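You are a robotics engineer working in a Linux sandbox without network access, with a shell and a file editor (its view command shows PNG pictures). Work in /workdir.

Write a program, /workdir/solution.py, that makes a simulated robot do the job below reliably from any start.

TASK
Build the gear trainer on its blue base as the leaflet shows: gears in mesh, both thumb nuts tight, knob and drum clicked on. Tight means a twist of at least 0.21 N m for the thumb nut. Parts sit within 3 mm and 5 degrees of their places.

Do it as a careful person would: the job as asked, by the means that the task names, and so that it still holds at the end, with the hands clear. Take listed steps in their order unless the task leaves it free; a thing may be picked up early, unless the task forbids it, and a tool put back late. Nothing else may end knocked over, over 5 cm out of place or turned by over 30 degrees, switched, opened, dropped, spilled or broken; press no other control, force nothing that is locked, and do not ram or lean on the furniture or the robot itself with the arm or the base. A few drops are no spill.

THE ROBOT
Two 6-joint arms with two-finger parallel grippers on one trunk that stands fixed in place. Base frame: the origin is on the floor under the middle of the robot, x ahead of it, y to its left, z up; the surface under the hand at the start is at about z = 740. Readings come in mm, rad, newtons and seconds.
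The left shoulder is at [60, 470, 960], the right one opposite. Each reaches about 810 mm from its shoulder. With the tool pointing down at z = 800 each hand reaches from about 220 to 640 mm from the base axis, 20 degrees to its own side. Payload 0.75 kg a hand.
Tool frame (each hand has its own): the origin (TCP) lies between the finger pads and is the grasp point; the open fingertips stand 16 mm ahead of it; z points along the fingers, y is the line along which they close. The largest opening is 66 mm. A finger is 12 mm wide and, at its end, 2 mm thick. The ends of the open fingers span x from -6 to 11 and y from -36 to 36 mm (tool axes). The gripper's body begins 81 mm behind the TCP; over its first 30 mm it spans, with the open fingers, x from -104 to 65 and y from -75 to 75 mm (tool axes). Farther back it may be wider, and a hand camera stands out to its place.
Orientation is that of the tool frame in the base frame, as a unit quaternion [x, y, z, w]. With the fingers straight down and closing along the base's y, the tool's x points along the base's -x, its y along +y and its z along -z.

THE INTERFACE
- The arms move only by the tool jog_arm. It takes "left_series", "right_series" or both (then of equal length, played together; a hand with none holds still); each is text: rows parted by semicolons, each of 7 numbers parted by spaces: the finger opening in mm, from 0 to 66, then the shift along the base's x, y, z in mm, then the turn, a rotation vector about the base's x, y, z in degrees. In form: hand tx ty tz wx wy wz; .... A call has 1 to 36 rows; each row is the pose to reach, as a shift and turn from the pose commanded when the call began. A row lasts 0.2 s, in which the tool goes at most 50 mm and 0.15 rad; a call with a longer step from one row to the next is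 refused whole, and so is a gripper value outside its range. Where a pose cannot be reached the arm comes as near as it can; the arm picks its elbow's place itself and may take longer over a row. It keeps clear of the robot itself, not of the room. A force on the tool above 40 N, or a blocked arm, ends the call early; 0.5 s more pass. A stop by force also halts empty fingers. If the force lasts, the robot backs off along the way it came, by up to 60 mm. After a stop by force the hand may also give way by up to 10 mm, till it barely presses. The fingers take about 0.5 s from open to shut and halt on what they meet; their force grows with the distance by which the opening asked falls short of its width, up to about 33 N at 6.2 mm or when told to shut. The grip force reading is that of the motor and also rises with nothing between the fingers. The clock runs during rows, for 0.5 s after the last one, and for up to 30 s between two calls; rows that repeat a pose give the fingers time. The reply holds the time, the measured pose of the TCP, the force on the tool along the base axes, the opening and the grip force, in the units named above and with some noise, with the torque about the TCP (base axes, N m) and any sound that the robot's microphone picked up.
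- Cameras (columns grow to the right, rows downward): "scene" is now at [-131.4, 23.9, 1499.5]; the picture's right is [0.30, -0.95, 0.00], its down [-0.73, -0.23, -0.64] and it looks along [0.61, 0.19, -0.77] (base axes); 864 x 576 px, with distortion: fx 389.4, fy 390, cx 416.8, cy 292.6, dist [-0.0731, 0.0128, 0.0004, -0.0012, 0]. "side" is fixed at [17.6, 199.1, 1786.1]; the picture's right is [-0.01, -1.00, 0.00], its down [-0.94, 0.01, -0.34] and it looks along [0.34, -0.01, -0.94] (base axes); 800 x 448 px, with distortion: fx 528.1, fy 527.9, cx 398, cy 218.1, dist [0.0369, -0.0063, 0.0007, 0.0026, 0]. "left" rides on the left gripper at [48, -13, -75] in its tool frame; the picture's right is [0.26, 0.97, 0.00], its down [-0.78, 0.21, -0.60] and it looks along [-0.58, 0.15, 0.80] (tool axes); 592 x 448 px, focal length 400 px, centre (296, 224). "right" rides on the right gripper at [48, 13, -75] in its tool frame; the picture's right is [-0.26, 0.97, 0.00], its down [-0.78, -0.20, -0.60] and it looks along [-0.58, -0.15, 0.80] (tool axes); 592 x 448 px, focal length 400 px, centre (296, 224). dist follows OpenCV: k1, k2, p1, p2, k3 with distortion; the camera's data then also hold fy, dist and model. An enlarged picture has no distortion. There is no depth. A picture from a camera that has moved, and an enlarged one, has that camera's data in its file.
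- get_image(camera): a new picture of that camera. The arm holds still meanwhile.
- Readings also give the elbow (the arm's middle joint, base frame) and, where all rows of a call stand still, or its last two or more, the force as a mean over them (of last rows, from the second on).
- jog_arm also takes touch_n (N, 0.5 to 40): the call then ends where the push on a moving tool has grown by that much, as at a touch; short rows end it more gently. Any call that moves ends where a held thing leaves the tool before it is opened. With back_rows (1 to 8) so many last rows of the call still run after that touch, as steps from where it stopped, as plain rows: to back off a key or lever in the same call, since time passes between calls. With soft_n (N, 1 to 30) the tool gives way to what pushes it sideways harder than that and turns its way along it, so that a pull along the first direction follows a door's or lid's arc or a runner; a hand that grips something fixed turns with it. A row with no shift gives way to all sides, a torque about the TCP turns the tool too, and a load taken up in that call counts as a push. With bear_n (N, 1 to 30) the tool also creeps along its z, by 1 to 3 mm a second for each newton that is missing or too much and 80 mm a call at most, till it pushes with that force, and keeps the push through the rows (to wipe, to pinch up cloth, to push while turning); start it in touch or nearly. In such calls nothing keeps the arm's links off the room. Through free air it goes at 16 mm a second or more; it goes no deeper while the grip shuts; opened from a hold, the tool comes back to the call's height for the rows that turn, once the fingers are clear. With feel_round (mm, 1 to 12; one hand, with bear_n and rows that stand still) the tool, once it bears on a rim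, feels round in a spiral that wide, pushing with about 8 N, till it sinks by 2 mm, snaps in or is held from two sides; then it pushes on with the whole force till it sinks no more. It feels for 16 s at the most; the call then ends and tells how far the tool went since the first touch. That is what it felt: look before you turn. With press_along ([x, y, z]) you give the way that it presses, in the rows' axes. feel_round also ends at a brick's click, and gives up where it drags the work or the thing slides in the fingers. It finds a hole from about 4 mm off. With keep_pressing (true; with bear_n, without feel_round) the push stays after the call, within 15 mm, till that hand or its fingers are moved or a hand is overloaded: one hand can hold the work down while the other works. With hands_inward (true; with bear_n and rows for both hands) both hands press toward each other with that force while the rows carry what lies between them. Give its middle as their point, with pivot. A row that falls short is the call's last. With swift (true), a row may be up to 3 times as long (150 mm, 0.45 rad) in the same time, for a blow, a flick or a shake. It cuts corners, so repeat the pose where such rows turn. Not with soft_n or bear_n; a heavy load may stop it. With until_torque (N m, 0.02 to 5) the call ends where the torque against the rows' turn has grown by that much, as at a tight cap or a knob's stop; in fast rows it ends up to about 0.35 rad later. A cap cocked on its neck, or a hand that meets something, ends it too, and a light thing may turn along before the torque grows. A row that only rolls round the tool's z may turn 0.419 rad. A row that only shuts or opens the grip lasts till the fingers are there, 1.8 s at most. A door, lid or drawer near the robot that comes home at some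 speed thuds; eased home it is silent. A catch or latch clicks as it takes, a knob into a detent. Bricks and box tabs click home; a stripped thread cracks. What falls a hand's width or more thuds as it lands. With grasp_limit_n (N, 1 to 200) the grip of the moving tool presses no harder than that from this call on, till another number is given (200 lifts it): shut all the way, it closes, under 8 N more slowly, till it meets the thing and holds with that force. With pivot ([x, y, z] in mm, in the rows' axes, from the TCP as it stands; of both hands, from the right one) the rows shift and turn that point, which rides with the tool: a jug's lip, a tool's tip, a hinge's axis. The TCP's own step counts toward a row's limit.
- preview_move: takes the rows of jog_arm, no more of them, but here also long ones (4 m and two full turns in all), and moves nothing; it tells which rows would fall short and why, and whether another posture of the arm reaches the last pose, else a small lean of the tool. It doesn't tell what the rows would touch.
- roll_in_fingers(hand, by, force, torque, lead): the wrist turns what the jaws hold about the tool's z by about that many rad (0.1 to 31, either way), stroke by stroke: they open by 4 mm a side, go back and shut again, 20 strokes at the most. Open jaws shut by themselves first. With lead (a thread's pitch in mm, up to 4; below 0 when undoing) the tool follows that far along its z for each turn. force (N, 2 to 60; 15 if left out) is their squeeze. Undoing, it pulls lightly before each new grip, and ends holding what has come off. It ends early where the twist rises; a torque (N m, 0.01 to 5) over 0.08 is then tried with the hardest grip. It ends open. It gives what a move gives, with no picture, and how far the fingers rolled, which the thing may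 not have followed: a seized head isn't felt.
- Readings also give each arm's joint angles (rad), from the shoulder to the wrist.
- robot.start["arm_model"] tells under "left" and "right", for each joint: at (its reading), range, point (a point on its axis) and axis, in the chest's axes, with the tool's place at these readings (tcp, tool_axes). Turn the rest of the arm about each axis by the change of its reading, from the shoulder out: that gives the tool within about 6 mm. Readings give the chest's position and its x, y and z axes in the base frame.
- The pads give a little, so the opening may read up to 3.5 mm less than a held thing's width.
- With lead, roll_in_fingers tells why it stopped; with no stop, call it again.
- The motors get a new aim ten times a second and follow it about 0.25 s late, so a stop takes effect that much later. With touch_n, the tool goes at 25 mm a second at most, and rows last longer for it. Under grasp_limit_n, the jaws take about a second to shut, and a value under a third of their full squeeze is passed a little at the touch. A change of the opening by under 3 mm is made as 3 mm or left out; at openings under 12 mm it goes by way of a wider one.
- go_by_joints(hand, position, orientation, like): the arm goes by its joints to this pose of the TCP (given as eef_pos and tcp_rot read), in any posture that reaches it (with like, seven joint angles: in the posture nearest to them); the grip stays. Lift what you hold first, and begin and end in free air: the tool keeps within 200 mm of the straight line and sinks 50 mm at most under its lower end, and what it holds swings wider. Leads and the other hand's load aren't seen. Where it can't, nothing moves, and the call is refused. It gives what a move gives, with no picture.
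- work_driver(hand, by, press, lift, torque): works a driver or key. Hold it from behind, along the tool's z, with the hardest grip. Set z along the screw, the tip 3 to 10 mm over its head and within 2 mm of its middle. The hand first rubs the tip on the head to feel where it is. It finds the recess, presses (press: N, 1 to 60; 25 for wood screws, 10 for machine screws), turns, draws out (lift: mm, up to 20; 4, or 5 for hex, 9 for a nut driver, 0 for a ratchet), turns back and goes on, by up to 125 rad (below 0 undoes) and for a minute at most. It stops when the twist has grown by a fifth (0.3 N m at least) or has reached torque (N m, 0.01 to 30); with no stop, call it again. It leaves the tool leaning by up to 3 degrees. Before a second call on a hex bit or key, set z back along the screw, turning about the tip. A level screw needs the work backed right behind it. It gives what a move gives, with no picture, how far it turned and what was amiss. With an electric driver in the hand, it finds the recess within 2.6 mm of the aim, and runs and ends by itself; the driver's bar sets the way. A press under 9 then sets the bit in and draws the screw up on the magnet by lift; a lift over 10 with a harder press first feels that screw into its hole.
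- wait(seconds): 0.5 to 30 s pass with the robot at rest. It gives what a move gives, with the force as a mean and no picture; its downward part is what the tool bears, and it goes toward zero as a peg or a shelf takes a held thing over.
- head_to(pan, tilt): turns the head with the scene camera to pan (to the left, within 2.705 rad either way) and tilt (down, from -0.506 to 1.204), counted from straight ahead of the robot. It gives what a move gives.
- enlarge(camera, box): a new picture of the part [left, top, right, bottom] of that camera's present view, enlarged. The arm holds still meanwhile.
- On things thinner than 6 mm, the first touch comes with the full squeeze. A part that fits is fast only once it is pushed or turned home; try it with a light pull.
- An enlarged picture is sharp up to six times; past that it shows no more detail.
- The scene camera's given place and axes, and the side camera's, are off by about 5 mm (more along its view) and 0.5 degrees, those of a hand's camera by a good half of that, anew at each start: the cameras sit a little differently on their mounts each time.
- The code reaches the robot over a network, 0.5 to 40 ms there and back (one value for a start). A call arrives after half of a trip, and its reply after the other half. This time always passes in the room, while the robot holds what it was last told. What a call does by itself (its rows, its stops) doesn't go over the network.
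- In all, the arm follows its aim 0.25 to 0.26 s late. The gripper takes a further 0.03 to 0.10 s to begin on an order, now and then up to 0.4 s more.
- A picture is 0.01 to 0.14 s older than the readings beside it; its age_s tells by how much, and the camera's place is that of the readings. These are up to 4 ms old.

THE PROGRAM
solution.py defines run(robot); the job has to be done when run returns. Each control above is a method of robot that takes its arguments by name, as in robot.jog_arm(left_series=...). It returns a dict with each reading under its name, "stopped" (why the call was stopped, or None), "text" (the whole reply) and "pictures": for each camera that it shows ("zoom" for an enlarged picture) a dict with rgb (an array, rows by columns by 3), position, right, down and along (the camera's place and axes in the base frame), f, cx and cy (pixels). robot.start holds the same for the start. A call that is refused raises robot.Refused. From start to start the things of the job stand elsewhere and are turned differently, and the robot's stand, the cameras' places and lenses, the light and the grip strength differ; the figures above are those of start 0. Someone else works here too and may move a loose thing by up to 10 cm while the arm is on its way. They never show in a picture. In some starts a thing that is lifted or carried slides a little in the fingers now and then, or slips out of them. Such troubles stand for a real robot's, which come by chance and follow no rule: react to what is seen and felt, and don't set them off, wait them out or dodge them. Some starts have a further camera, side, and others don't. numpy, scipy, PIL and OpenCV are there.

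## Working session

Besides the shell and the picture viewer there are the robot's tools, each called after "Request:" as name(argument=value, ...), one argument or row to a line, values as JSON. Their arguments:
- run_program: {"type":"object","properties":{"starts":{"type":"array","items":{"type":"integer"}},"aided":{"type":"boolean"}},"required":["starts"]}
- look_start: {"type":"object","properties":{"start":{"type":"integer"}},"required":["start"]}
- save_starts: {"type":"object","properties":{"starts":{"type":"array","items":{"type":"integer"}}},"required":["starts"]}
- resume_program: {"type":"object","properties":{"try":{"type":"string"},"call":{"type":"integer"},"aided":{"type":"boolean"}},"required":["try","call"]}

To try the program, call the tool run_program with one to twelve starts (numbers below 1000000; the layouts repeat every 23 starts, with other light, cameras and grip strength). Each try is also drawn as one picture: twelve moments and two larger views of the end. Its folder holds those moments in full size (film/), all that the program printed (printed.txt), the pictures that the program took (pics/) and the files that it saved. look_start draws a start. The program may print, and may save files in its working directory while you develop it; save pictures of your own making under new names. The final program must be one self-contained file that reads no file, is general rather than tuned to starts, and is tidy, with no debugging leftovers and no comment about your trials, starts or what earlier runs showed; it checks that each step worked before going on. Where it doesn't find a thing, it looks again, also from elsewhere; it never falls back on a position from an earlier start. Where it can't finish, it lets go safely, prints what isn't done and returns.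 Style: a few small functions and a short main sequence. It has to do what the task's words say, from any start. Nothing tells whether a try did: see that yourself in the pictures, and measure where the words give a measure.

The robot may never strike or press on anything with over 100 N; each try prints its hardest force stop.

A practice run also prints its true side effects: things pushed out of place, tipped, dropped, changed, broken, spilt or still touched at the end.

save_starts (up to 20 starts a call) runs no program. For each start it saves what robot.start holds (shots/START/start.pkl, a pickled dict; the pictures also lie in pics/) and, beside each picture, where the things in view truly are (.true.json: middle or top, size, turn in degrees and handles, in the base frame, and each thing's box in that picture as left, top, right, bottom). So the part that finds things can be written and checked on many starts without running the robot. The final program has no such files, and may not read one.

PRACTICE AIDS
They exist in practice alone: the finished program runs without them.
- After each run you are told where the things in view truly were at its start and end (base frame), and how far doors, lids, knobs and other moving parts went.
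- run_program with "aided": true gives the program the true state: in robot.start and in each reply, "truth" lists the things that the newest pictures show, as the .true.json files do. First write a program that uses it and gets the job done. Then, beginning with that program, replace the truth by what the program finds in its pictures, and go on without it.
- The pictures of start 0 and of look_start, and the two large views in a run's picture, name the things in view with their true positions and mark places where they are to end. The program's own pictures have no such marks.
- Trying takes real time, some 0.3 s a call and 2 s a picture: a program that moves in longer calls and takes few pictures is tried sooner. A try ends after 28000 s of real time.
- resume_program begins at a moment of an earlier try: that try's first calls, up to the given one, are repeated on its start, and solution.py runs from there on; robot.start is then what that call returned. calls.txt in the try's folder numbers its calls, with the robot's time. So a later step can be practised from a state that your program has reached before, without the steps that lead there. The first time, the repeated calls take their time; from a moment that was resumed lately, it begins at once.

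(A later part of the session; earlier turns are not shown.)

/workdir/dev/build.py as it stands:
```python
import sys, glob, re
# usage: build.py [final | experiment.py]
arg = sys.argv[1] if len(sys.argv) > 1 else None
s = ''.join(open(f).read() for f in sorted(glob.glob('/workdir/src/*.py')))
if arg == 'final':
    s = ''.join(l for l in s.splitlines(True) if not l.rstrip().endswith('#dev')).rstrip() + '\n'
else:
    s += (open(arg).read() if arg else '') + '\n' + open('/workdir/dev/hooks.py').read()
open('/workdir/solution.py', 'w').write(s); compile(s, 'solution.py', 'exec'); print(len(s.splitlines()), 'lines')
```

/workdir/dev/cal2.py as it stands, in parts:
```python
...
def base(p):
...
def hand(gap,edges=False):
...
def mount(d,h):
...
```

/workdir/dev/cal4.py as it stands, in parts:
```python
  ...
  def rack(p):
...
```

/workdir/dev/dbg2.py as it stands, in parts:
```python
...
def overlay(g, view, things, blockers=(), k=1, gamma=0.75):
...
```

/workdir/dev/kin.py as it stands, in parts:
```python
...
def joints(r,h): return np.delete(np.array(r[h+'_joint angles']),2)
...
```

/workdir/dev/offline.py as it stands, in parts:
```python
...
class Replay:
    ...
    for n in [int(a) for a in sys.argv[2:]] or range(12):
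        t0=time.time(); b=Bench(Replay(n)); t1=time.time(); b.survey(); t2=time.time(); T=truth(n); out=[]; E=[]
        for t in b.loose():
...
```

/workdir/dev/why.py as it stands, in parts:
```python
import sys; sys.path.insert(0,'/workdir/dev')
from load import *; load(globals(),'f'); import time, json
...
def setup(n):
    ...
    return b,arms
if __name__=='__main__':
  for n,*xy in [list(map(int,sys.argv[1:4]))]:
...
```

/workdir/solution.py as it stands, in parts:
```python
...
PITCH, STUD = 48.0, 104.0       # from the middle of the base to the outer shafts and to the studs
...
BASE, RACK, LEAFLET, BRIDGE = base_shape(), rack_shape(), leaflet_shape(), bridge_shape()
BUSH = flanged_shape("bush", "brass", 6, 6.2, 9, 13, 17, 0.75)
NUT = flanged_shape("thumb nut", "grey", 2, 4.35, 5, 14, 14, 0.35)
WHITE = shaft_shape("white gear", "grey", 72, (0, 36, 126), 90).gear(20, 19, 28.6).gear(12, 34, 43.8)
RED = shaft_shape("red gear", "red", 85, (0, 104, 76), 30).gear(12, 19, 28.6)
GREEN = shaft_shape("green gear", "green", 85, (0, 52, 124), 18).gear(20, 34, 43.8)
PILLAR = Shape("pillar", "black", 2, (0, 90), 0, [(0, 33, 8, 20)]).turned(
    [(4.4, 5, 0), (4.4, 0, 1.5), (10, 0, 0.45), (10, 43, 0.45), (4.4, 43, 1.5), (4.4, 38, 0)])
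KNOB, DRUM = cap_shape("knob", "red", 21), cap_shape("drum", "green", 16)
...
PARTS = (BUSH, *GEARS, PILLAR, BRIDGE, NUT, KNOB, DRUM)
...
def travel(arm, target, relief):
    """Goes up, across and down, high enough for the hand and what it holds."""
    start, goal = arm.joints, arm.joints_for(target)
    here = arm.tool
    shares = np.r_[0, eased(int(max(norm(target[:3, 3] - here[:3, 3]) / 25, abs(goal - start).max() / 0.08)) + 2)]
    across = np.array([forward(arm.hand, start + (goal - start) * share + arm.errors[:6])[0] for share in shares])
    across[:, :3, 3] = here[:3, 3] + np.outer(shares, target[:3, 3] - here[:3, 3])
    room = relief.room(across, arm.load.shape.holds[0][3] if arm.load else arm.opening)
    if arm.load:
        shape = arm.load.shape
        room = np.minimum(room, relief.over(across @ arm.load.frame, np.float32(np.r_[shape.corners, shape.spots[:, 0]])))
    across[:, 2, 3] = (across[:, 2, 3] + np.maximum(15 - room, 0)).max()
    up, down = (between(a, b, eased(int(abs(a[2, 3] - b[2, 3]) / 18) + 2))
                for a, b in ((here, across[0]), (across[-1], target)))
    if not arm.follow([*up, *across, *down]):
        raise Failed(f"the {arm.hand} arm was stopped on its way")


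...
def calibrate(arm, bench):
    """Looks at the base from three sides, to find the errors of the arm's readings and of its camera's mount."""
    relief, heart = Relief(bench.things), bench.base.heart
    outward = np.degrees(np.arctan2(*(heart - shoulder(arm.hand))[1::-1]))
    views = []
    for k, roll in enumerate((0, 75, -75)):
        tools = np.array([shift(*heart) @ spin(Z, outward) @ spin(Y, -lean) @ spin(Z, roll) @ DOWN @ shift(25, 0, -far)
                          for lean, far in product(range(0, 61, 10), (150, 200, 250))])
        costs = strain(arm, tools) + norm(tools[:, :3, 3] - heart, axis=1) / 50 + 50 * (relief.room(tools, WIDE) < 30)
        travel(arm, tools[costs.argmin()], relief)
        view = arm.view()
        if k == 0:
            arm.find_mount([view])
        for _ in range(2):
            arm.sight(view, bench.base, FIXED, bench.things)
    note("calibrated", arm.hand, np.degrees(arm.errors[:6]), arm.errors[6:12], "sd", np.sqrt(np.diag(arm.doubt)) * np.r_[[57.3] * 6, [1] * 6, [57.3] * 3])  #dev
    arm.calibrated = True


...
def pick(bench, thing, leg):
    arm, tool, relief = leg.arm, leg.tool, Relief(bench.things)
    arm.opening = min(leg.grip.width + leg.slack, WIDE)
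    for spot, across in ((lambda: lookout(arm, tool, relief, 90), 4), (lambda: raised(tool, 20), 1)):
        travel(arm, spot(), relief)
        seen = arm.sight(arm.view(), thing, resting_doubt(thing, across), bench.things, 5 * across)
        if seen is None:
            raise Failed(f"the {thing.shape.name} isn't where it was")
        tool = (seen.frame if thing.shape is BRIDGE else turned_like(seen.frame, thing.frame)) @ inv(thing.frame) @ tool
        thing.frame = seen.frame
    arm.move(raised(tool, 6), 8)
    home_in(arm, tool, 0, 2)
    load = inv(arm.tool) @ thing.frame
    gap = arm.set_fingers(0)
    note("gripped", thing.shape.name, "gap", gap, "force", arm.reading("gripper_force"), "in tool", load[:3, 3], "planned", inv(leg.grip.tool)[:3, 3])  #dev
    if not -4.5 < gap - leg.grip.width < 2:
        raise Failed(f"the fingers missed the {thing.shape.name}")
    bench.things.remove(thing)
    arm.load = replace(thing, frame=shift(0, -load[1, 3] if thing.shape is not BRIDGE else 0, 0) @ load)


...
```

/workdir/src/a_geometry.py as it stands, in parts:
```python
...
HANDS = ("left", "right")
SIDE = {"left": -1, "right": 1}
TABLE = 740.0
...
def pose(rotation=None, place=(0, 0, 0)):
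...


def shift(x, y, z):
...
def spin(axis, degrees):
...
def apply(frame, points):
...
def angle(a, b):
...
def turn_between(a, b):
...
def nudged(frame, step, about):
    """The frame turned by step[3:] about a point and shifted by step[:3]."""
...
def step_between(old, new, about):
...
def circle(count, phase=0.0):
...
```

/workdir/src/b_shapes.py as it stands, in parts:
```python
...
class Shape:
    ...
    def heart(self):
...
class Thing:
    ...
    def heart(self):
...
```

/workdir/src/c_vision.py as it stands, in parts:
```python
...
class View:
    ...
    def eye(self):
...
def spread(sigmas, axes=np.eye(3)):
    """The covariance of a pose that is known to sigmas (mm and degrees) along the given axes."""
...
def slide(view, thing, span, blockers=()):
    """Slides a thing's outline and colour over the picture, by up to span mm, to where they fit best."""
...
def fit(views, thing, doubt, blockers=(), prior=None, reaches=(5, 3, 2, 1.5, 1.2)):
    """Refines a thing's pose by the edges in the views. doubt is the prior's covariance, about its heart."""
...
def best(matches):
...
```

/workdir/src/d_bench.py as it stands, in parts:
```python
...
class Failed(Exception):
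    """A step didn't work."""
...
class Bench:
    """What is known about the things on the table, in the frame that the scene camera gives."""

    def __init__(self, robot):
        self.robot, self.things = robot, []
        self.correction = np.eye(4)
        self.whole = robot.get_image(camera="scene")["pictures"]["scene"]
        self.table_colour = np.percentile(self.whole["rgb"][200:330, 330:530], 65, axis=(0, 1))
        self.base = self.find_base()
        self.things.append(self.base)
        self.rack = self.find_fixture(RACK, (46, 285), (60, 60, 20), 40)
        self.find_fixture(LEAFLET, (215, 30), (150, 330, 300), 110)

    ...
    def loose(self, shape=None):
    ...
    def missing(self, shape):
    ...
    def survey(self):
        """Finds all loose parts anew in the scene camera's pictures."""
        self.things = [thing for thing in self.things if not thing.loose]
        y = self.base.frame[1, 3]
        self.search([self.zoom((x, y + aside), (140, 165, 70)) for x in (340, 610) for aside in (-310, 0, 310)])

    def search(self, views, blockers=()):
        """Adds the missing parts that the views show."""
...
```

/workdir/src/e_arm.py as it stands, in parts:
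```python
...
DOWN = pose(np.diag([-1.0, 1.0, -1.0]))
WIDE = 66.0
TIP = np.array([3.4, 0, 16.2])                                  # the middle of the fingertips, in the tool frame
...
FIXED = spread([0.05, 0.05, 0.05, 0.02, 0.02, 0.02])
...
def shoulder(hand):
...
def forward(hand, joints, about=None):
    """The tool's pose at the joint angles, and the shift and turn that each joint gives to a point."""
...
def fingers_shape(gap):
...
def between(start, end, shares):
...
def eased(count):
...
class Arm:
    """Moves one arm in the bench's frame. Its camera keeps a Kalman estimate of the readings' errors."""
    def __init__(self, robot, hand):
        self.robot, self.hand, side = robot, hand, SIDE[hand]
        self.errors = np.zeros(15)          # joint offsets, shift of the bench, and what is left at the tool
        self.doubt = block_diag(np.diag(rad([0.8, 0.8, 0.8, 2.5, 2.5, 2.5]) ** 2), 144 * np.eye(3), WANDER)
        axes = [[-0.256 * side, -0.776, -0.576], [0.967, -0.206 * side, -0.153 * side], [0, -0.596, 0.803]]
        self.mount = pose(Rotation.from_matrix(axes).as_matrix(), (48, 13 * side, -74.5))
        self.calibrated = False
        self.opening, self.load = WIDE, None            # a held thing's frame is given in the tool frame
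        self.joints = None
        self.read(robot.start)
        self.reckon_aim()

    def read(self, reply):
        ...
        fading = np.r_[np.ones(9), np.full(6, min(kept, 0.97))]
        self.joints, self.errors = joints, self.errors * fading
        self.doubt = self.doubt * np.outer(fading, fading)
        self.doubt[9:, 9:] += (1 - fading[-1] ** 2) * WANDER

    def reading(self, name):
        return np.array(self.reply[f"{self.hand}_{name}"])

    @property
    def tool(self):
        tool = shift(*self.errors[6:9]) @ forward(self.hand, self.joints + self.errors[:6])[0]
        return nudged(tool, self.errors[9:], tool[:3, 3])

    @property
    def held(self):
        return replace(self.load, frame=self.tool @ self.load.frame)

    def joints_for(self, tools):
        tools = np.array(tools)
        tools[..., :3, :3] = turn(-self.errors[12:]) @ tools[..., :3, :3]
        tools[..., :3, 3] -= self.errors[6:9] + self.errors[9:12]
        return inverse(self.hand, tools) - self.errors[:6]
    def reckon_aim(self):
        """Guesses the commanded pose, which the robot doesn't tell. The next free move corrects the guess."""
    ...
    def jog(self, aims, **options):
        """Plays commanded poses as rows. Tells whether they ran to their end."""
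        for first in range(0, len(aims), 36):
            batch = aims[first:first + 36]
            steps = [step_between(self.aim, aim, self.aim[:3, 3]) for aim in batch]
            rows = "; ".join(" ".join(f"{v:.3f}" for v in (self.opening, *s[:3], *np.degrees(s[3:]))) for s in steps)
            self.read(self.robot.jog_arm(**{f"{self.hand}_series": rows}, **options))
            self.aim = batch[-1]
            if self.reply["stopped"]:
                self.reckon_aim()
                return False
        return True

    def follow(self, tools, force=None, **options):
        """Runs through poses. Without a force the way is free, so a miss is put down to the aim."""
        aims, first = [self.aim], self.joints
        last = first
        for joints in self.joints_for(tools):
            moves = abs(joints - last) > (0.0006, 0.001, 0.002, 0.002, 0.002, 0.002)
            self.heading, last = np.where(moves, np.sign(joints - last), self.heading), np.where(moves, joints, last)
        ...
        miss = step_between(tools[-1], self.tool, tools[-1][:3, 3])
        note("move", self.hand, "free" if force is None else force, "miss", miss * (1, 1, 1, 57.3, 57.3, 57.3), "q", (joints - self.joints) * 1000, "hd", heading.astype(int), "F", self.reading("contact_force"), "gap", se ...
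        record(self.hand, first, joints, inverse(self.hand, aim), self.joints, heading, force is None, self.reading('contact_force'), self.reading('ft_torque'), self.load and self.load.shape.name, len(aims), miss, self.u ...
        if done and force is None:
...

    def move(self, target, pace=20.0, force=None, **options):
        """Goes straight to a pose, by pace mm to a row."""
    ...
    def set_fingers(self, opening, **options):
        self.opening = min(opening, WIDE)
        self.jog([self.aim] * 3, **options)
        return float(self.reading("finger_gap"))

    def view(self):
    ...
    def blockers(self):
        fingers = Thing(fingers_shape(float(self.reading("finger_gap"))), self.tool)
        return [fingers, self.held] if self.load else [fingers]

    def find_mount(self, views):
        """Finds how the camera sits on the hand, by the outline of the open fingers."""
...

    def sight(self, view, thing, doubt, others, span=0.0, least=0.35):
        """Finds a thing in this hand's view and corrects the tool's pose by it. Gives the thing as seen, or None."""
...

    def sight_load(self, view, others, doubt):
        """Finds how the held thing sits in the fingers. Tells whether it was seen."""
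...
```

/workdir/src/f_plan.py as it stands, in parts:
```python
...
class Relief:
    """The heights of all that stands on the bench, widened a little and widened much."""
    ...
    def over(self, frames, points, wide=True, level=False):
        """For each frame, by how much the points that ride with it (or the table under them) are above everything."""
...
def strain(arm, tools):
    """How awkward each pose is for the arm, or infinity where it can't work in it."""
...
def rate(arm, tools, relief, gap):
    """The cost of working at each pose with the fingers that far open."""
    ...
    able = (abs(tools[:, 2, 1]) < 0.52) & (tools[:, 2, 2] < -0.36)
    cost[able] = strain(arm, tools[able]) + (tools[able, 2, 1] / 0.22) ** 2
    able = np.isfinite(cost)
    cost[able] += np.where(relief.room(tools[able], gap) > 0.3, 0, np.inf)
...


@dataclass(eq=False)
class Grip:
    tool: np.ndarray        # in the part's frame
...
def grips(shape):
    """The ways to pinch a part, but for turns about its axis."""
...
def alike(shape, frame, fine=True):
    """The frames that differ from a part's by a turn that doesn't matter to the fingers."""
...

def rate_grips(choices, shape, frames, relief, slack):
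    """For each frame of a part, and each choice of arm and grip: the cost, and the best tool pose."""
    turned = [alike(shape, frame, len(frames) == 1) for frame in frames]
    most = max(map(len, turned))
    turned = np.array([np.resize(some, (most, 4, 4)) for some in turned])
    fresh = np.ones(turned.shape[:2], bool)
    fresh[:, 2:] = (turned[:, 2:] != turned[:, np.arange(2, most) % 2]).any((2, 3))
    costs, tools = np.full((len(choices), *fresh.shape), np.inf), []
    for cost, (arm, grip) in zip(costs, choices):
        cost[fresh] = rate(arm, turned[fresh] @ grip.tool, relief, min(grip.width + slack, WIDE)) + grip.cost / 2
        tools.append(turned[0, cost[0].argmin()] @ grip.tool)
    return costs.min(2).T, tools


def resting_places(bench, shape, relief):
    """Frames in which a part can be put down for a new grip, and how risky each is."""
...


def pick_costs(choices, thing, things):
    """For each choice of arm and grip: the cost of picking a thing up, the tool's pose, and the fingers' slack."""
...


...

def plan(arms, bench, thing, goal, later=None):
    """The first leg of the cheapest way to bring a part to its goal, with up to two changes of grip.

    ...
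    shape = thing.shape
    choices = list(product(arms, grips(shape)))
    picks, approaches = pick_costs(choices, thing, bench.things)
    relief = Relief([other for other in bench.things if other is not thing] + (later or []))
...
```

View /workdir/shots/4/pics/000_scene.png

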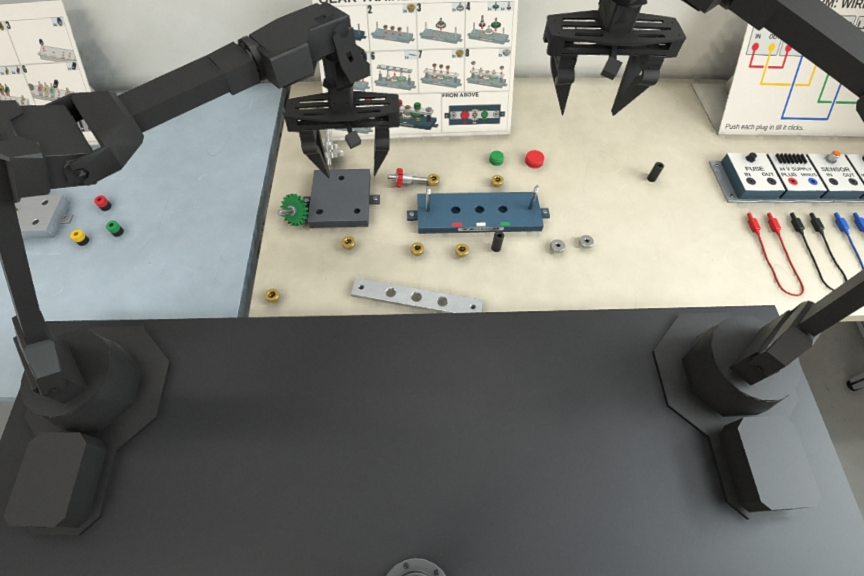

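```bash
cd /workdir && python - <<'E'
p='src/f_plan.py'; s=open(p).read()
a=s.index('def rate_grips('); b=s.index('def resting_places')
s=s[:a]+'''def rate_grips(choices, shape, frames, relief, slack):
    """The cost of each choice of arm and grip for each frame of a part, and its tool pose for the first frame."""
    turned = [alike(shape, frame, len(frames) == 1) for frame in frames]
    starts, first, turned = np.cumsum([0, *map(len, turned[:-1])]), turned[0], np.concatenate(turned)
    costs = np.array([rate(arm, turned @ grip.tool, relief, min(grip.width + slack, WIDE)) + grip.cost / 2
                      for arm, grip in choices])
    tools = [first[cost[:len(first)].argmin()] @ grip.tool for cost, (_, grip) in zip(costs, choices)]
    return np.minimum.reduceat(costs, starts, axis=1).T, tools


'''+s[b:]
s=s.replace('''    cost[able] = strain(arm, tools[able]) + (tools[able, 2, 1] / 0.22) ** 2
''','''    if not able.any():
        return cost
    cost[able] = strain(arm, tools[able]) + (tools[able, 2, 1] / 0.22) ** 2
''')
a=s.index('def pick_costs('); b=s.index('@dataclass\nclass Leg')
s=s[:a]+'''def pick_costs(arms, thing, things):
    """For each choice of arm and grip: the cost of picking a thing up, the tool's pose and the fingers' slack."""
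    choices, relief = list(product(arms, grips(thing.shape))), Relief(things)
    (wide, wide_tools), (narrow, narrow_tools) = (rate_grips(choices, thing.shape, [thing.frame], relief, slack)
                                                  for slack in (18, 9))
    return np.minimum(wide, narrow + 3)[0], [(one, 18) if roomy else (other, 9) for one, other, roomy
                                             in zip(wide_tools, narrow_tools, (wide <= narrow + 3)[0])]


'''+s[b:]
s=s.replace("def plan(arms, bench, thing, goal, later=None):","def plan(bench, thing, goal, later=None):")
s=s.replace('''    choices = list(product(arms, grips(shape)))
    picks, approaches = pick_costs(choices, thing, bench.things)''','''    choices = list(product(bench.arms, grips(shape)))
    picks, approaches = pick_costs(bench.arms, thing, bench.things)''')
s+='''

def in_the_way(bench, thing):
    """A loose neighbour that keeps the hands from a thing, or None."""
    near = sorted((other for other in bench.loose() if other is not thing), key=lambda other: norm(other.heart - thing.heart))
    for count in range(min(len(near), 4) + 1):
        if np.isfinite(pick_costs(bench.arms, thing, [t for t in bench.things if t not in near[:count]])[0].min()):
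            return near[count - 1] if count else None


def shut_in_by(bench, part):
    """The loose things of other kinds that the hands could hardly get at once a part is fitted."""
    for thing in bench.loose():
        if thing.shape is not part.shape and norm(thing.heart - part.heart) < 320:
            fixed = [other for other in bench.things if other is thing or not other.loose]
            after = pick_costs(bench.arms, thing, fixed + [part])[0].min()
            if after > 9 and after > pick_costs(bench.arms, thing, fixed)[0].min() + 3:
                yield thing
'''
open(p,'w').write(s)

p='src/d_bench.py'; s=open(p).read()
s=s.replace('''    def __init__(self, robot):
        self.robot, self.things = robot, []''','''    def __init__(self, robot, arms):
        self.robot, self.arms, self.things = robot, arms, []''')
s=s.replace('''        """Finds all loose parts anew in the scene camera's pictures."""
        self.things = [thing for thing in self.things if not thing.loose]
''','''        """Looks for the missing parts in the scene camera's pictures."""
''')
open(p,'w').write(s)
p='dev/offline.py'; s=open(p).read(); s=s.replace('Bench(Replay(n))','Bench(Replay(n),[])'); open(p,'w').write(s)

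p='src/e_arm.py'; s=open(p).read()
s=s.replace('''            self.aim = batch[-1]
            if self.reply["stopped"]:
                self.reckon_aim()
                return False
        return True
''','''            self.aim = batch[-1]
            if self.reply["stopped"]:
                self.reckon_aim()
            if self.load and self.gap < 5:
                name, self.load = self.load.shape.name, None
                raise Failed(f"the {name} slipped out of the fingers")
            if self.reply["stopped"]:
                return False
        return True
''')
s=s.replace('''    @property
    def held(self):''','''    @property
    def gap(self):
        return float(self.reading("finger_gap"))

    @property
    def held(self):''')
s=s.replace('fingers_shape(float(self.reading("finger_gap")))','fingers_shape(self.gap)')
s=s.replace('''        self.jog([self.aim] * 3, **options)
        return float(self.reading("finger_gap"))
''','''        self.jog([self.aim] * 3, **options)
''')
s=s.replace("        self.calibrated = False\n","")
s=s.replace("span=0.0, least=0.35","span=0.0, least=0.28")
a=s.index('    def sight_load(')
s=s[:a]+'''    def sight_load(self, view, others):
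        """Finds how the held thing sits in the fingers, even if it has slid. Tells whether it was seen."""
        held, blockers = self.held, self.blockers()[:1] + others
        doubt, tip = spread([2, 0.3, 2, 1, 4, 3], self.tool), apply(self.tool, TIP)
        matches = [fit([view], held, doubt, blockers, held, (8, 5, 3, 2, 1.5, 1.2))]
        for degrees in (0, -8, 8, -16, 16, -24, 24) if matches[0].score < 0.5 else ():
            guess = replace(held, frame=nudged(held.frame, np.r_[0, 0, 0, self.tool[:3, 1] * rad(degrees)], tip))
            match = fit([view], slide(view, guess, 10, blockers).thing, 4 * doubt, blockers, guess, (8, 5, 3, 2, 1.5, 1.2))
            matches.append(replace(match, score=match.score - 0.05))
        match = best(matches)
        note("load", self.hand, held.shape.name, "first", matches[0].score, "score", match.score, "off (tool)", np.kron(np.eye(2), self.tool[:3, :3].T) @ step_between(held.frame, match.thing.frame, held.heart) * (1, 1, 1, 57.3, 57.3, 57.3), picture=(view, [match.thing], blockers))  #dev
        if match.score > 0.25:
            self.load = replace(held, frame=inv(self.tool) @ match.thing.frame)
        return match.score > 0.25


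'''
open(p,'w').write(s)
E
cat > src/g_skills.py <<'E'
# ---------------------------------------------------------------- moving about

TOUCH = np.zeros(3)         # as a force: the way may not be free, but no push is wanted


def raised(frame, height):
    return shift(0, 0, height) @ frame


def travel(arm, target, relief):
    """Goes up, across and down, high enough for the hand and what it holds."""
    start, goal, here = arm.joints, arm.joints_for(target), arm.tool
    way = target[:3, 3] - here[:3, 3]
    shares = np.r_[0, eased(int(max(norm(way) / 28, abs(goal - start).max() / 0.09)) + 2)]
    across = np.array([forward(arm.hand, start + (goal - start) * share + arm.errors[:6])[0] for share in shares])
    across[:, :3, 3] = here[:3, 3] + np.outer(shares, way)
    room = relief.room(across, max(arm.gap, arm.opening))
    if arm.load:
        room = np.minimum(room, relief.over(across @ arm.load.frame, arm.load.shape.points))
    far = norm(way[:2]) > 100
    across[:, 2, 3] = max((across[:, 2, 3] + np.maximum(15 + 7 * far - room, 0)).max(), (TABLE + 115) * far)
    up, down = (between(a, b, eased(int(abs(a[2, 3] - b[2, 3]) / 18) + 2))
                for a, b in ((here, across[0]), (across[-1], target)))
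    if not arm.follow([*up, *across, *down]):
        raise Failed(f"the {arm.hand} arm was stopped on its way: {arm.reply['stopped']}")


def parked(arm):
    return shift(300, -520 * SIDE[arm.hand], 1000) @ DOWN


def park(bench, busy=None):
    """Takes the arms, but for a busy one, out of each other's way and out of the scene camera's view."""
    for arm in bench.arms:
        if arm is not busy and norm((arm.tool - parked(arm))[:3, 3]) > 50:
            travel(arm, parked(arm), Relief(bench.things))


def viewpoint(arm, place, relief, roll=0, distances=(150, 200, 250)):
    """The cost and the pose of a hand that has a place in its camera's view, or of the nearest that it gets."""
    outward = np.degrees(np.arctan2(*(place - shoulder(arm.hand))[1::-1]))
    tools = np.array([shift(*place) @ spin(Z, outward) @ spin(Y, -lean) @ spin(Z, roll) @ DOWN @ shift(25, 0, -far)
                      for lean, far in product(range(0, 61, 10), distances)])
    costs = strain(arm, tools) + norm(tools[:, :3, 3] - place, axis=1) / 50
    costs[relief.room(tools, WIDE) < 30] = np.inf
    return costs.min(), tools[costs.argmin()]


def calibrate(bench, arm):
    """Looks at the base from three sides, to find the errors of the arm's readings and of its camera's mount."""
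    park(bench, arm)
    relief, seen = Relief(bench.things), 0
    for roll in (0, 75, -75, 35, -35):
        cost, tool = viewpoint(arm, bench.base.heart, relief, roll)
        if np.isfinite(cost) and seen < 3:
            travel(arm, tool, relief)
            view = arm.view()
            if not seen:
                arm.find_mount([view])
            seen += all(arm.sight(view, bench.base, FIXED, bench.things) for _ in range(2))
    note("calibrated", arm.hand, np.degrees(arm.errors[:6]), arm.errors[6:12], "sd", np.sqrt(np.diag(arm.doubt)) * np.r_[[57.3] * 6, [1] * 6, [57.3] * 3])  #dev
    if not seen:
        raise Failed(f"the {arm.hand} hand's camera doesn't find the base")


def look_round(bench):
    """Looks for missing parts: with the scene camera, then from place to place with the hands' cameras."""
    park(bench)
    bench.survey()
    for x, y in product((120, -120), (0, 170, -170, 340, -340)):
        if not any(map(bench.missing, PARTS)):
            return
        relief, place = Relief(bench.things), apply(bench.base.frame, (x, y, 0))
        (cost, tool), arm = min(((viewpoint(arm, place, relief, distances=(230, 280)), arm) for arm in bench.arms),
                                key=lambda choice: choice[0][0])
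        note("look round", [shape.name for shape in PARTS if bench.missing(shape)], place, arm.hand, cost)  #dev
        if np.isfinite(cost):
            park(bench, arm)
            arm.opening = WIDE
            travel(arm, tool, relief)
            bench.search([arm.view()], arm.blockers())


# ---------------------------------------------------------------- handling parts

def turned_like(thing, frame):
    """A part's frame, turned about its own z to be as like another frame as can be, unless that turn matters."""
    if thing.shape is BRIDGE:
        return max(alike(BRIDGE, thing.frame), key=lambda turned: turned[:3, 0] @ frame[:3, 0])
    return pose(turn_between(frame[:3, 2], thing.frame[:3, 2]) @ frame[:3, :3], thing.frame[:3, 3])


def home_in(arm, target, tolerance):
    """Goes to a pose again and again, till the joints' friction leaves only a small miss."""
    for attempt in range(6):
        arm.move(target, 6)
        miss = norm((arm.tool - target)[:3, 3] * (1, 1, 0.6))
        if miss < tolerance * (1 + attempt / 5):
            return
    if miss > 4:
        raise Failed(f"the {arm.hand} hand can't get to its place")


def pick(bench, leg):
    """Looks at a part from afar and from close by, and pinches it."""
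    arm, thing, tool = leg.arm, leg.thing, leg.tool
    park(bench, arm)
    relief = Relief(bench.things)
    arm.opening = min(leg.grip.width + leg.slack, WIDE)
    for back, up, across in ((90, 0, 4), (0, 22, 1)):
        lookout = raised(tool, up) @ shift(0, 0, -back)
        travel(arm, raised(lookout, max(15 - relief.room(lookout[None], arm.opening)[0], 0)), relief)
        level = thing.tilt % 178 < 2
        doubt = spread([across, across, 0.3, 0.2, 0.2, 5] if level else [across, across, 1.5, 4, 4, 6])
        seen = arm.sight(arm.view(), thing, doubt, bench.things, 5 * across)
        if seen is None:
            bench.things.remove(thing)
            raise Failed(f"the {thing.shape.name} isn't where it was")
        tool = turned_like(seen, thing.frame) @ inv(thing.frame) @ tool
        thing.frame = seen.frame
    home_in(arm, raised(tool, 12), 2.5)
    home_in(arm, tool, 1.3)
    load = inv(arm.tool) @ thing.frame
    off_middle = apply(load, inv(leg.grip.tool)[:3, 3] * 0 + apply(inv(thing.frame) @ tool, TIP))[1]
    arm.set_fingers(0)
    note("gripped", thing.shape.name, "gap", arm.gap, "force", arm.reading("gripper_force"), "in tool", load[:3, 3], "planned", inv(leg.grip.tool)[:3, 3])  #dev
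    bench.things.remove(thing)
    if not -4.5 < arm.gap - leg.grip.width < 2:
        arm.set_fingers(leg.grip.width + leg.slack)
        raise Failed(f"the fingers missed the {thing.shape.name}")
    arm.load = replace(thing, frame=shift(0, -off_middle, 0) @ load)


def bring(arm, frame, pace=6, force=None, **options):
    return arm.move(frame @ inv(arm.load.frame), pace, force, **options)


def height_over(arm, frame):
    return arm.held.frame[2, 3] - frame[2, 3]


def hover(bench, arm, goal, heights):
    """Brings the held part over a goal at falling heights, looking at each. Gives the goal turned like the part."""
    relief = Relief(bench.things)
    goals = alike(arm.load.shape, goal)
    costs = rate(arm, goals @ inv(arm.load.frame), relief, arm.gap + 6)
    goal = goals[(np.minimum(costs, 99) + np.minimum(strain(arm, goals @ inv(arm.load.frame)), 999) / 9).argmin()]
    for height in heights:
        target = raised(goal, height) @ inv(arm.load.frame)
        travel(arm, target, relief) if height == heights[0] else home_in(arm, target, 2.5)
        view = arm.view()
        arm.sight(view, bench.base, FIXED, bench.things)
        if not arm.sight_load(view, bench.things):
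            raise Failed(f"the {arm.load.shape.name} isn't to be seen in the fingers")
        goal = turned_like(replace(arm.load, frame=goal), arm.held.frame)
    return goal


def sink(arm, goal, entry):
    """Lowers the held part in stages, twisting it where it sticks. Tells whether it got home."""
    twist = {RED: 20, GREEN: 12, BRIDGE: 1}.get(arm.load.shape, 6)
    for height in [*np.arange(entry - 4, 4, -11), -3]:
        bring(arm, raised(goal, height), 3, TOUCH)
        for _ in range(2):
            note("sink", "aim", height, "at", step_between(goal, arm.held.frame, goal[:3, 3]) * (1, 1, 1, 57.3, 57.3, 57.3), "F", arm.reading("contact_force"))  #dev
            if height_over(arm, goal) < max(height + 2.5, 1.8):
                break
            sways = np.sin(np.linspace(0, 2 * np.pi, 17))
            arm.follow([raised(goal, height) @ spin(Z, twist * sway) @ inv(arm.load.frame) for sway in sways], TOUCH)
        else:
            return height_over(arm, goal) < 2.5
    return True


def insert(bench, arm, goal, entry):
    """Fits the held part, which first meets its hole or shaft at the height entry. Gives the frame it ends in."""
    for aside in (np.zeros(3), np.zeros(3), *1.5 * circle(4)):
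        goal = hover(bench, arm, goal, (entry + 24, entry + 10))
        home_in(arm, shift(*aside) @ raised(goal, entry + 2.5) @ inv(arm.load.frame), 0.7)
        if sink(arm, shift(*aside) @ goal, entry):
            return goal
        bring(arm, raised(goal, entry + 24), 5)
    raise Failed(f"the {arm.load.shape.name} doesn't go in")


def release(bench, arm, frame):
    """Lets go of the held part, which is expected to stay in the frame, and rises from it."""
    thing = replace(arm.load, frame=frame)
    arm.move(arm.tool, force=TOUCH)
    arm.load = None
    arm.set_fingers(arm.gap + 10)
    bench.things.append(thing)
    arm.move(raised(arm.tool, 25), 8)
    return thing


def set_down(bench, arm, frame):
    """Puts the held part on the table or into the rack."""
    if frame[2, 2] > 0.99 and frame[2, 3] > TABLE + 3:
        return release(bench, arm, insert(bench, arm, frame, 16))
    frame = hover(bench, arm, frame, (28, 14))
    home_in(arm, raised(frame, 4) @ inv(arm.load.frame), 2)
    bring(arm, raised(frame, -2), 2, TOUCH)
    return release(bench, arm, frame)


def set_aside(bench, arm):
    """Puts whatever the hand holds down in the best place there is."""
    shape, relief = arm.load.shape, Relief(bench.things)
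    frames, risks = resting_places(bench, shape, relief)
    grip = Grip(inv(arm.load.frame), arm.gap, 0, False)
    costs = rate_grips([(arm, grip)], shape, frames, relief, 12)[0][:, 0] + risks
    set_down(bench, arm, frames[costs.argmin()])


def miss_of(bench, arm, thing):
    """Looks at a part that the hand has just left. Gives the part as seen and its distance from its place."""
    view = arm.view()
    arm.sight(view, bench.base, FIXED, bench.things)
    seen = arm.sight(view, thing, spread([0.7, 0.7, 5, 1.5, 1.5, 1 if thing.shape is BRIDGE else 8]), bench.things)
    return seen, np.inf if seen is None else max(norm(seen.heart - thing.heart), seen.tilt * 0.6)


E
cat > src/h_job.py <<'E'
# ---------------------------------------------------------------- the job

@dataclass
class Step:
    shape: Shape
    y: float            # along the base
    z: float            # of the part's underside, when it's home
    slides: float       # to which height it goes without force
    meets: float        # the height at which it meets its hole or shaft

    def part(self, bench):
        return Thing(self.shape, bench.base.frame @ shift(0, self.y, self.z))


STEPS = [
    *(Step(BUSH, y, 9, 9, 18) for y in (0, PITCH, -PITCH)),
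    Step(WHITE, 0, 10, 10, 26), Step(RED, PITCH, 10, 10, 26), Step(GREEN, -PITCH, 10, 10, 26),
    *(Step(PILLAR, y, 18, 18, 85.3) for y in (STUD, -STUD)),
    Step(BRIDGE, 0, 61, 61, 85.3),
    Step(BUSH, 0, 62, 62, 82), Step(BUSH, PITCH, 62, 62, 95), Step(BUSH, -PITCH, 62, 62, 95),
    *(Step(NUT, y, 71, 78.5, 85.3) for y in (STUD, -STUD)),
    Step(KNOB, PITCH, 82, 90, 95), Step(DRUM, -PITCH, 82, 90, 95),
]


def screw_down(bench, arm, home):
    """Turns the held nut down its stud, stroke by stroke, till it is tight."""
    nut = replace(arm.load, frame=turned_like(replace(arm.load, frame=raised(home, height_over(arm, home))), arm.held.frame))
    grip = grips(NUT)[36].tool
    for stroke in range(12):
        sweep = np.degrees(2.7 - SIDE[arm.hand] * arm.joints[5])
        tool = nut.frame @ inv(arm.load.frame)
        turns = np.linspace(0, sweep, int(sweep / 7) + 2)
        tools = [raised(nut.frame, -2 - 1.25 * degrees / 360) @ spin(Z, -degrees) @ inv(arm.load.frame) for degrees in turns]
        before = arm.joints[5]  #dev
        free = arm.follow(tools, TOUCH, until_torque=0.2)
        note("stroke", stroke, "sweep", sweep, "turned", np.degrees(arm.joints[5] - before), "height", height_over(arm, home), "T", arm.reading("ft_torque") * 100, "F", arm.reading("contact_force"), arm.reply["stopped"] or "")  #dev
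        if not free:
            for k in range(12):
                arm.jog([arm.aim @ spin(Z, 1)] * 3)
                note("tighten", np.degrees(arm.joints[5] - before), "T", arm.reading("ft_torque") * 100, height_over(arm, home), arm.tool[:3, 3])  #dev
                if abs(arm.reading("ft_torque")[2]) > 0.4:
                    break
            return
        load, arm.load = arm.load, None
        arm.move(arm.tool, force=TOUCH)
        arm.set_fingers(40)
        back = np.degrees(2.7 + SIDE[arm.hand] * arm.joints[5])
        nut.frame = turned_like(replace(nut, frame=raised(home, (arm.tool @ load.frame - home)[2, 3])), arm.tool @ inv(grip))
        arm.follow([raised(nut.frame, 12) @ spin(Z, degrees) @ grip for degrees in np.linspace(0, back, int(back / 7) + 2)])
        nut.frame = nut.frame @ spin(Z, back)
        seen = miss_of(bench, arm, nut)[0]
        nut.frame = raised(nut.frame, seen.heart[2] - nut.heart[2])
        note("nut seen at", (nut.frame - home)[2, 3])  #dev
        home_in(arm, nut.frame @ grip, 1.0)
        arm.set_fingers(0)
        arm.load = replace(nut, frame=inv(arm.tool) @ nut.frame)
    raise Failed("the thumb nut doesn't get tight")


def click_on(bench, arm, home):
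    """Pushes the held knob or drum down its shaft till it clicks."""
    home = turned_like(replace(arm.load, frame=home), arm.held.frame)
    for force in (0, 8, 16, 24, 30, 36):
        bring(arm, raised(home, height_over(arm, home) - 3), 2, -force * Z)
        note("push", force, step_between(home, arm.held.frame, home[:3, 3]) * (1, 1, 1, 57.3, 57.3, 57.3), arm.reading("contact_force"), arm.reply["stopped"])  #dev
        if "click" in arm.reply["text"] or arm.reply["stopped"]:
            return


def move_to_wait(bench, thing, todo):
    """Takes a part to where it can wait for its turn, or first moves what keeps the hands from it."""
    turn_comes = max(k for k, step in enumerate(todo) if step.shape is thing.shape)
    *later, part = (step.part(bench) for step in todo[:turn_comes + 1])
    leg = plan(bench, thing, part.frame, later)
    note("WAIT", thing.shape.name, thing.heart, leg.arm.hand, leg.cost, leg.target[:3, 3])  #dev
    if np.isfinite(leg.cost):
        pick(bench, leg)
        set_down(bench, leg.arm, leg.target)
    return np.isfinite(leg.cost)


def fetch(bench, todo):
    """Gets the next step's part into a hand that can fit it, by as many changes of grip as that takes."""
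    part = todo[0].part(bench)
    for _ in range(8):
        if not bench.loose(part.shape):
            raise Failed(f"no {part.shape.name} is to be found")
        leg = min((plan(bench, thing, part.frame) for thing in bench.loose(part.shape)), key=lambda leg: leg.cost)
        note("LEG", part.shape.name, todo[0].y, leg.thing.heart, "tilt", leg.thing.tilt, leg.arm.hand, leg.cost, "last" if leg.last else leg.target[:3, 3], "lean", angle(leg.tool[:3, 2], -Z) * np.sign(leg.tool[2, 0]), "slack", leg.slack)  #dev
        if not np.isfinite(leg.cost):
            obstacles = filter(None, (in_the_way(bench, thing) for thing in bench.loose(part.shape)))
            if not any(move_to_wait(bench, obstacle, todo) for obstacle in obstacles):
                break
            continue
        pick(bench, leg)
        if leg.last:
            return leg.arm
        set_down(bench, leg.arm, leg.target)
    raise Failed(f"no hand can bring the {part.shape.name} to its place")


def do_step(bench, todo):
    """Fits the next step's part and checks that it is home."""
    step, home = todo[0], todo[0].part(bench).frame
    for thing in list(shut_in_by(bench, step.part(bench))):
        if obstacle := in_the_way(bench, thing):
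            move_to_wait(bench, obstacle, todo)
        move_to_wait(bench, thing, todo)
    arm = fetch(bench, todo)
    home = raised(insert(bench, arm, raised(home, step.slides - step.z), step.meets - step.slides), step.z - step.slides)
    if step.shape is NUT:
        screw_down(bench, arm, home)
    elif step.shape in (KNOB, DRUM):
        click_on(bench, arm, home)
    thing = release(bench, arm, home)
    seen, miss = miss_of(bench, arm, thing)
    note("DONE" if miss < 2.5 else "NOT HOME", step.shape.name, miss)  #dev
    if miss > 2.5 and step.shape not in (KNOB, DRUM):
        bench.things.remove(thing)
        bench.things += [seen] if seen else []
        raise Failed(f"the {step.shape.name} isn't home")
    thing.loose = False


def recover(bench):
    """Empties the hands and finds the parts that have got lost."""
    for arm in bench.arms:
        if arm.load:
            set_aside(bench, arm)
    if any(map(bench.missing, PARTS)):
        look_round(bench)


def build(bench, todo):
    """Works the steps off the list, trying each of them several times."""
    troubles = 0
    while todo:
        checkpoint(bench, todo)  #dev
        try:
            recover(bench)
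            do_step(bench, todo)
            todo.pop(0)
            troubles = 0
        except (Failed, bench.robot.Refused) as trouble:
            print("Trying again:", trouble)
            note("TROUBLE", trouble)  #dev
            troubles += 1
            if troubles > 5:
                raise


def run(robot):
    arms, todo = [Arm(robot, hand) for hand in HANDS], list(STEPS)
    for arm in arms:
        arm.move(parked(arm), 28)
    bench = Bench(robot, arms)
    bench.survey()
    for arm in arms:
        calibrate(bench, arm)
    try:
        build(bench, todo)
    except (Failed, robot.Refused) as trouble:
        print(f"Not finished, as {trouble}. Still to fit:", ", ".join(step.shape.name for step in todo))
    park(bench)
E
sed -i 's/inv(leg.grip.tool)\[:3, 3\] \* 0 + //' src/g_skills.py
cat > dev/hooks.py <<'E'
# appended to practice builds only
import sys, time, pickle, traceback, os
sys.path.insert(0, '/workdir/dev')
from dbg2 import overlay
np.set_printoptions(linewidth=400, suppress=True, precision=1)
_S = dict(n=0, t=0.0, pic=0, t0=time.time(), c0=time.process_time())
def note(*words, level=1, picture=None):
    tail = ''
    if picture is not None:
        _S['pic'] += 1
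        view, things, blockers = picture
        cv2.imwrite(f"ov{_S['pic']:03d}.jpg", overlay(globals(), view, things, blockers)[..., ::-1], [1, 88]); tail = f" [ov{_S['pic']:03d} n{_S['n']}]"
        with open('views.pkl', 'ab') as f: pickle.dump((_S['pic'], _S['n'], view.frame, view.f, view.centre, [(t.shape.name, t.frame) for t in things], [(t.shape.name, t.frame) for t in blockers]), f)
    with open('log.txt', 'a') as f:
        f.write(f"{'  ' * (level - 1)}c{_S['n']} t{_S['t']:.0f} " + ' '.join(f'{w:.2f}' if isinstance(w, (float, np.floating)) or getattr(w, 'shape', 1) == () else str(w) for w in words) + tail + '\n')
def record(*row):
    with open('moves.pkl', 'ab') as f: pickle.dump(row, f)
_SHAPES = {s.name: s for s in (*PARTS, BASE, RACK, LEAFLET)}
def _flat(t): return t and (t.shape.name, t.frame, t.loose)
def _full(t): return t and Thing(_SHAPES[t[0]], t[1], t[2])
def checkpoint(bench, todo):
    arms = [{**{k: v for k, v in vars(a).items() if k not in ('robot', 'reply')}, 'load': _flat(a.load)} for a in bench.arms]
    rest = {k: v for k, v in vars(bench).items() if k not in ('robot', 'arms', 'things', 'base', 'rack')}
    pickle.dump((arms, rest, [_flat(t) for t in bench.things], len(todo), _S['t']), open(f"ck{_S['n']:04d}.pkl", 'wb'))
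    note('CHECKPOINT', len(STEPS) - len(todo), 'cpu', time.process_time() - _S['c0'])
def restore(robot, path):
    arms, rest, things, left, _ = pickle.load(open(path, 'rb'))
    bench = object.__new__(Bench); vars(bench).update(rest, robot=robot, things=[_full(t) for t in things], arms=[])
    bench.base, bench.rack = bench.things[:2]
    for state in arms:
        arm = object.__new__(Arm); vars(arm).update(state, robot=robot, reply=robot.start, load=_full(state['load'])); bench.arms.append(arm)
    return bench, list(STEPS[len(STEPS) - left:])
_USUAL = ('left_', 'right_', 'chest', 'head', 'time', 'left joints', 'right joints')
class Counting:
    def __init__(self, robot):
        self._robot, self.start, self.Refused = robot, robot.start, robot.Refused
    def __getattr__(self, name):
        def call(**kw):
            r = getattr(self._robot, name)(**kw)
            _S['n'] += 1; _S['t'] = r.get('time', _S['t'])
            for line in r.get('text', '').splitlines() if name not in ('get_image', 'enlarge') else ():
                if line.strip() and not line.startswith(_USUAL): note('TEXT', line[:300])
            return r
        return call
_run = run
def run(robot):
    try: _run(Counting(robot))
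    except Exception: note('CRASH', traceback.format_exc()); print('CRASH')
    note('END real', time.time() - _S['t0'], 'cpu', time.process_time() - _S['c0'])
E
cat > dev/planoff.py <<'E'
import sys; sys.path.insert(0,'/workdir/dev')
from why import *
load(globals())
def note(*a,**k): pass
SH={s.name:s for s in (*PARTS,BASE,RACK,LEAFLET)}
def desc(leg): return f"{leg.thing.shape.name[:5]}:{leg.arm.hand[0]}{angle(leg.tool[:3,2],-Z)*np.sign(leg.tool[2,0]):.0f}"+(f"r{np.degrees(leg.tool[2,1]):.0f}" if abs(leg.tool[2,1])>.05 else '')+f"({leg.cost:.0f}{'n' if leg.slack<10 else ''})"+('' if leg.last else f">{leg.target[:2,3]}t{angle(leg.target[:3,2],Z):.0f}")
OUT=[]
def pick(b,leg):
    b.things.remove(leg.thing); leg.arm.load=leg.thing
    if leg.cost>7: OUT.append(desc(leg))
def set_down(b,arm,f): b.things.append(replace(arm.load,frame=f)); arm.load=None
def insert(b,arm,g,e): return g
def screw_down(*a): pass
click_on=screw_down
def release(b,arm,f): set_down(b,arm,f); return b.things[-1]
def miss_of(b,arm,t): return t,0
def make(n,things=None):
    b0,arms0=setup(n); b=object.__new__(Bench); b.things=[Thing(SH[t.shape.name],t.frame,t.loose) for t in b0.things]; b.base,b.rack=b.things[:2]; b.arms=arms0; return b
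def simulate(b):
    OUT.clear(); todo=list(STEPS)
    while todo:
        try: do_step(b,todo)
        except Failed as e:
            t=b.loose(todo[0].shape)[0]; OUT.append(f'FAIL {t.shape.name}{t.heart}t{t.tilt:.0f}{t.frame[:2,2]*100}'); t.frame=todo[0].part(b).frame; t.loose=False
        todo.pop(0)
    return ' '.join(OUT)
if __name__=='__main__':
  for n in [int(a) for a in sys.argv[1:]] or range(12):
    b=make(n); t0=time.time(); out=simulate(b)
    print(n,b.base.frame[:2,3],f'{time.time()-t0:.0f}s',out,flush=True)
E
python dev/build.py && python dev/planoff.py 4 8 2
```

```text
1582 lines
4 [ 457. -145.] 38s white:l20(8) bush:r-15(11)>[350. -27.]t0 red g:r-49(12) green:l2(15)>[372.  84.]t52 bush:l5(10)>[305.  18.]t0
8 [459.  60.] 40s pilla:l45(7) thumb:l-20(12)>[305. -15.]t0 thumb:r45(17)>[ 395. -285.]t0 knob:r30(12)>[260. -15.]t0
2 [458.  56.] 40s pilla:r-15(11)>[305. -17.]t0 thumb:r-0(10)>[305. -17.]t0
```

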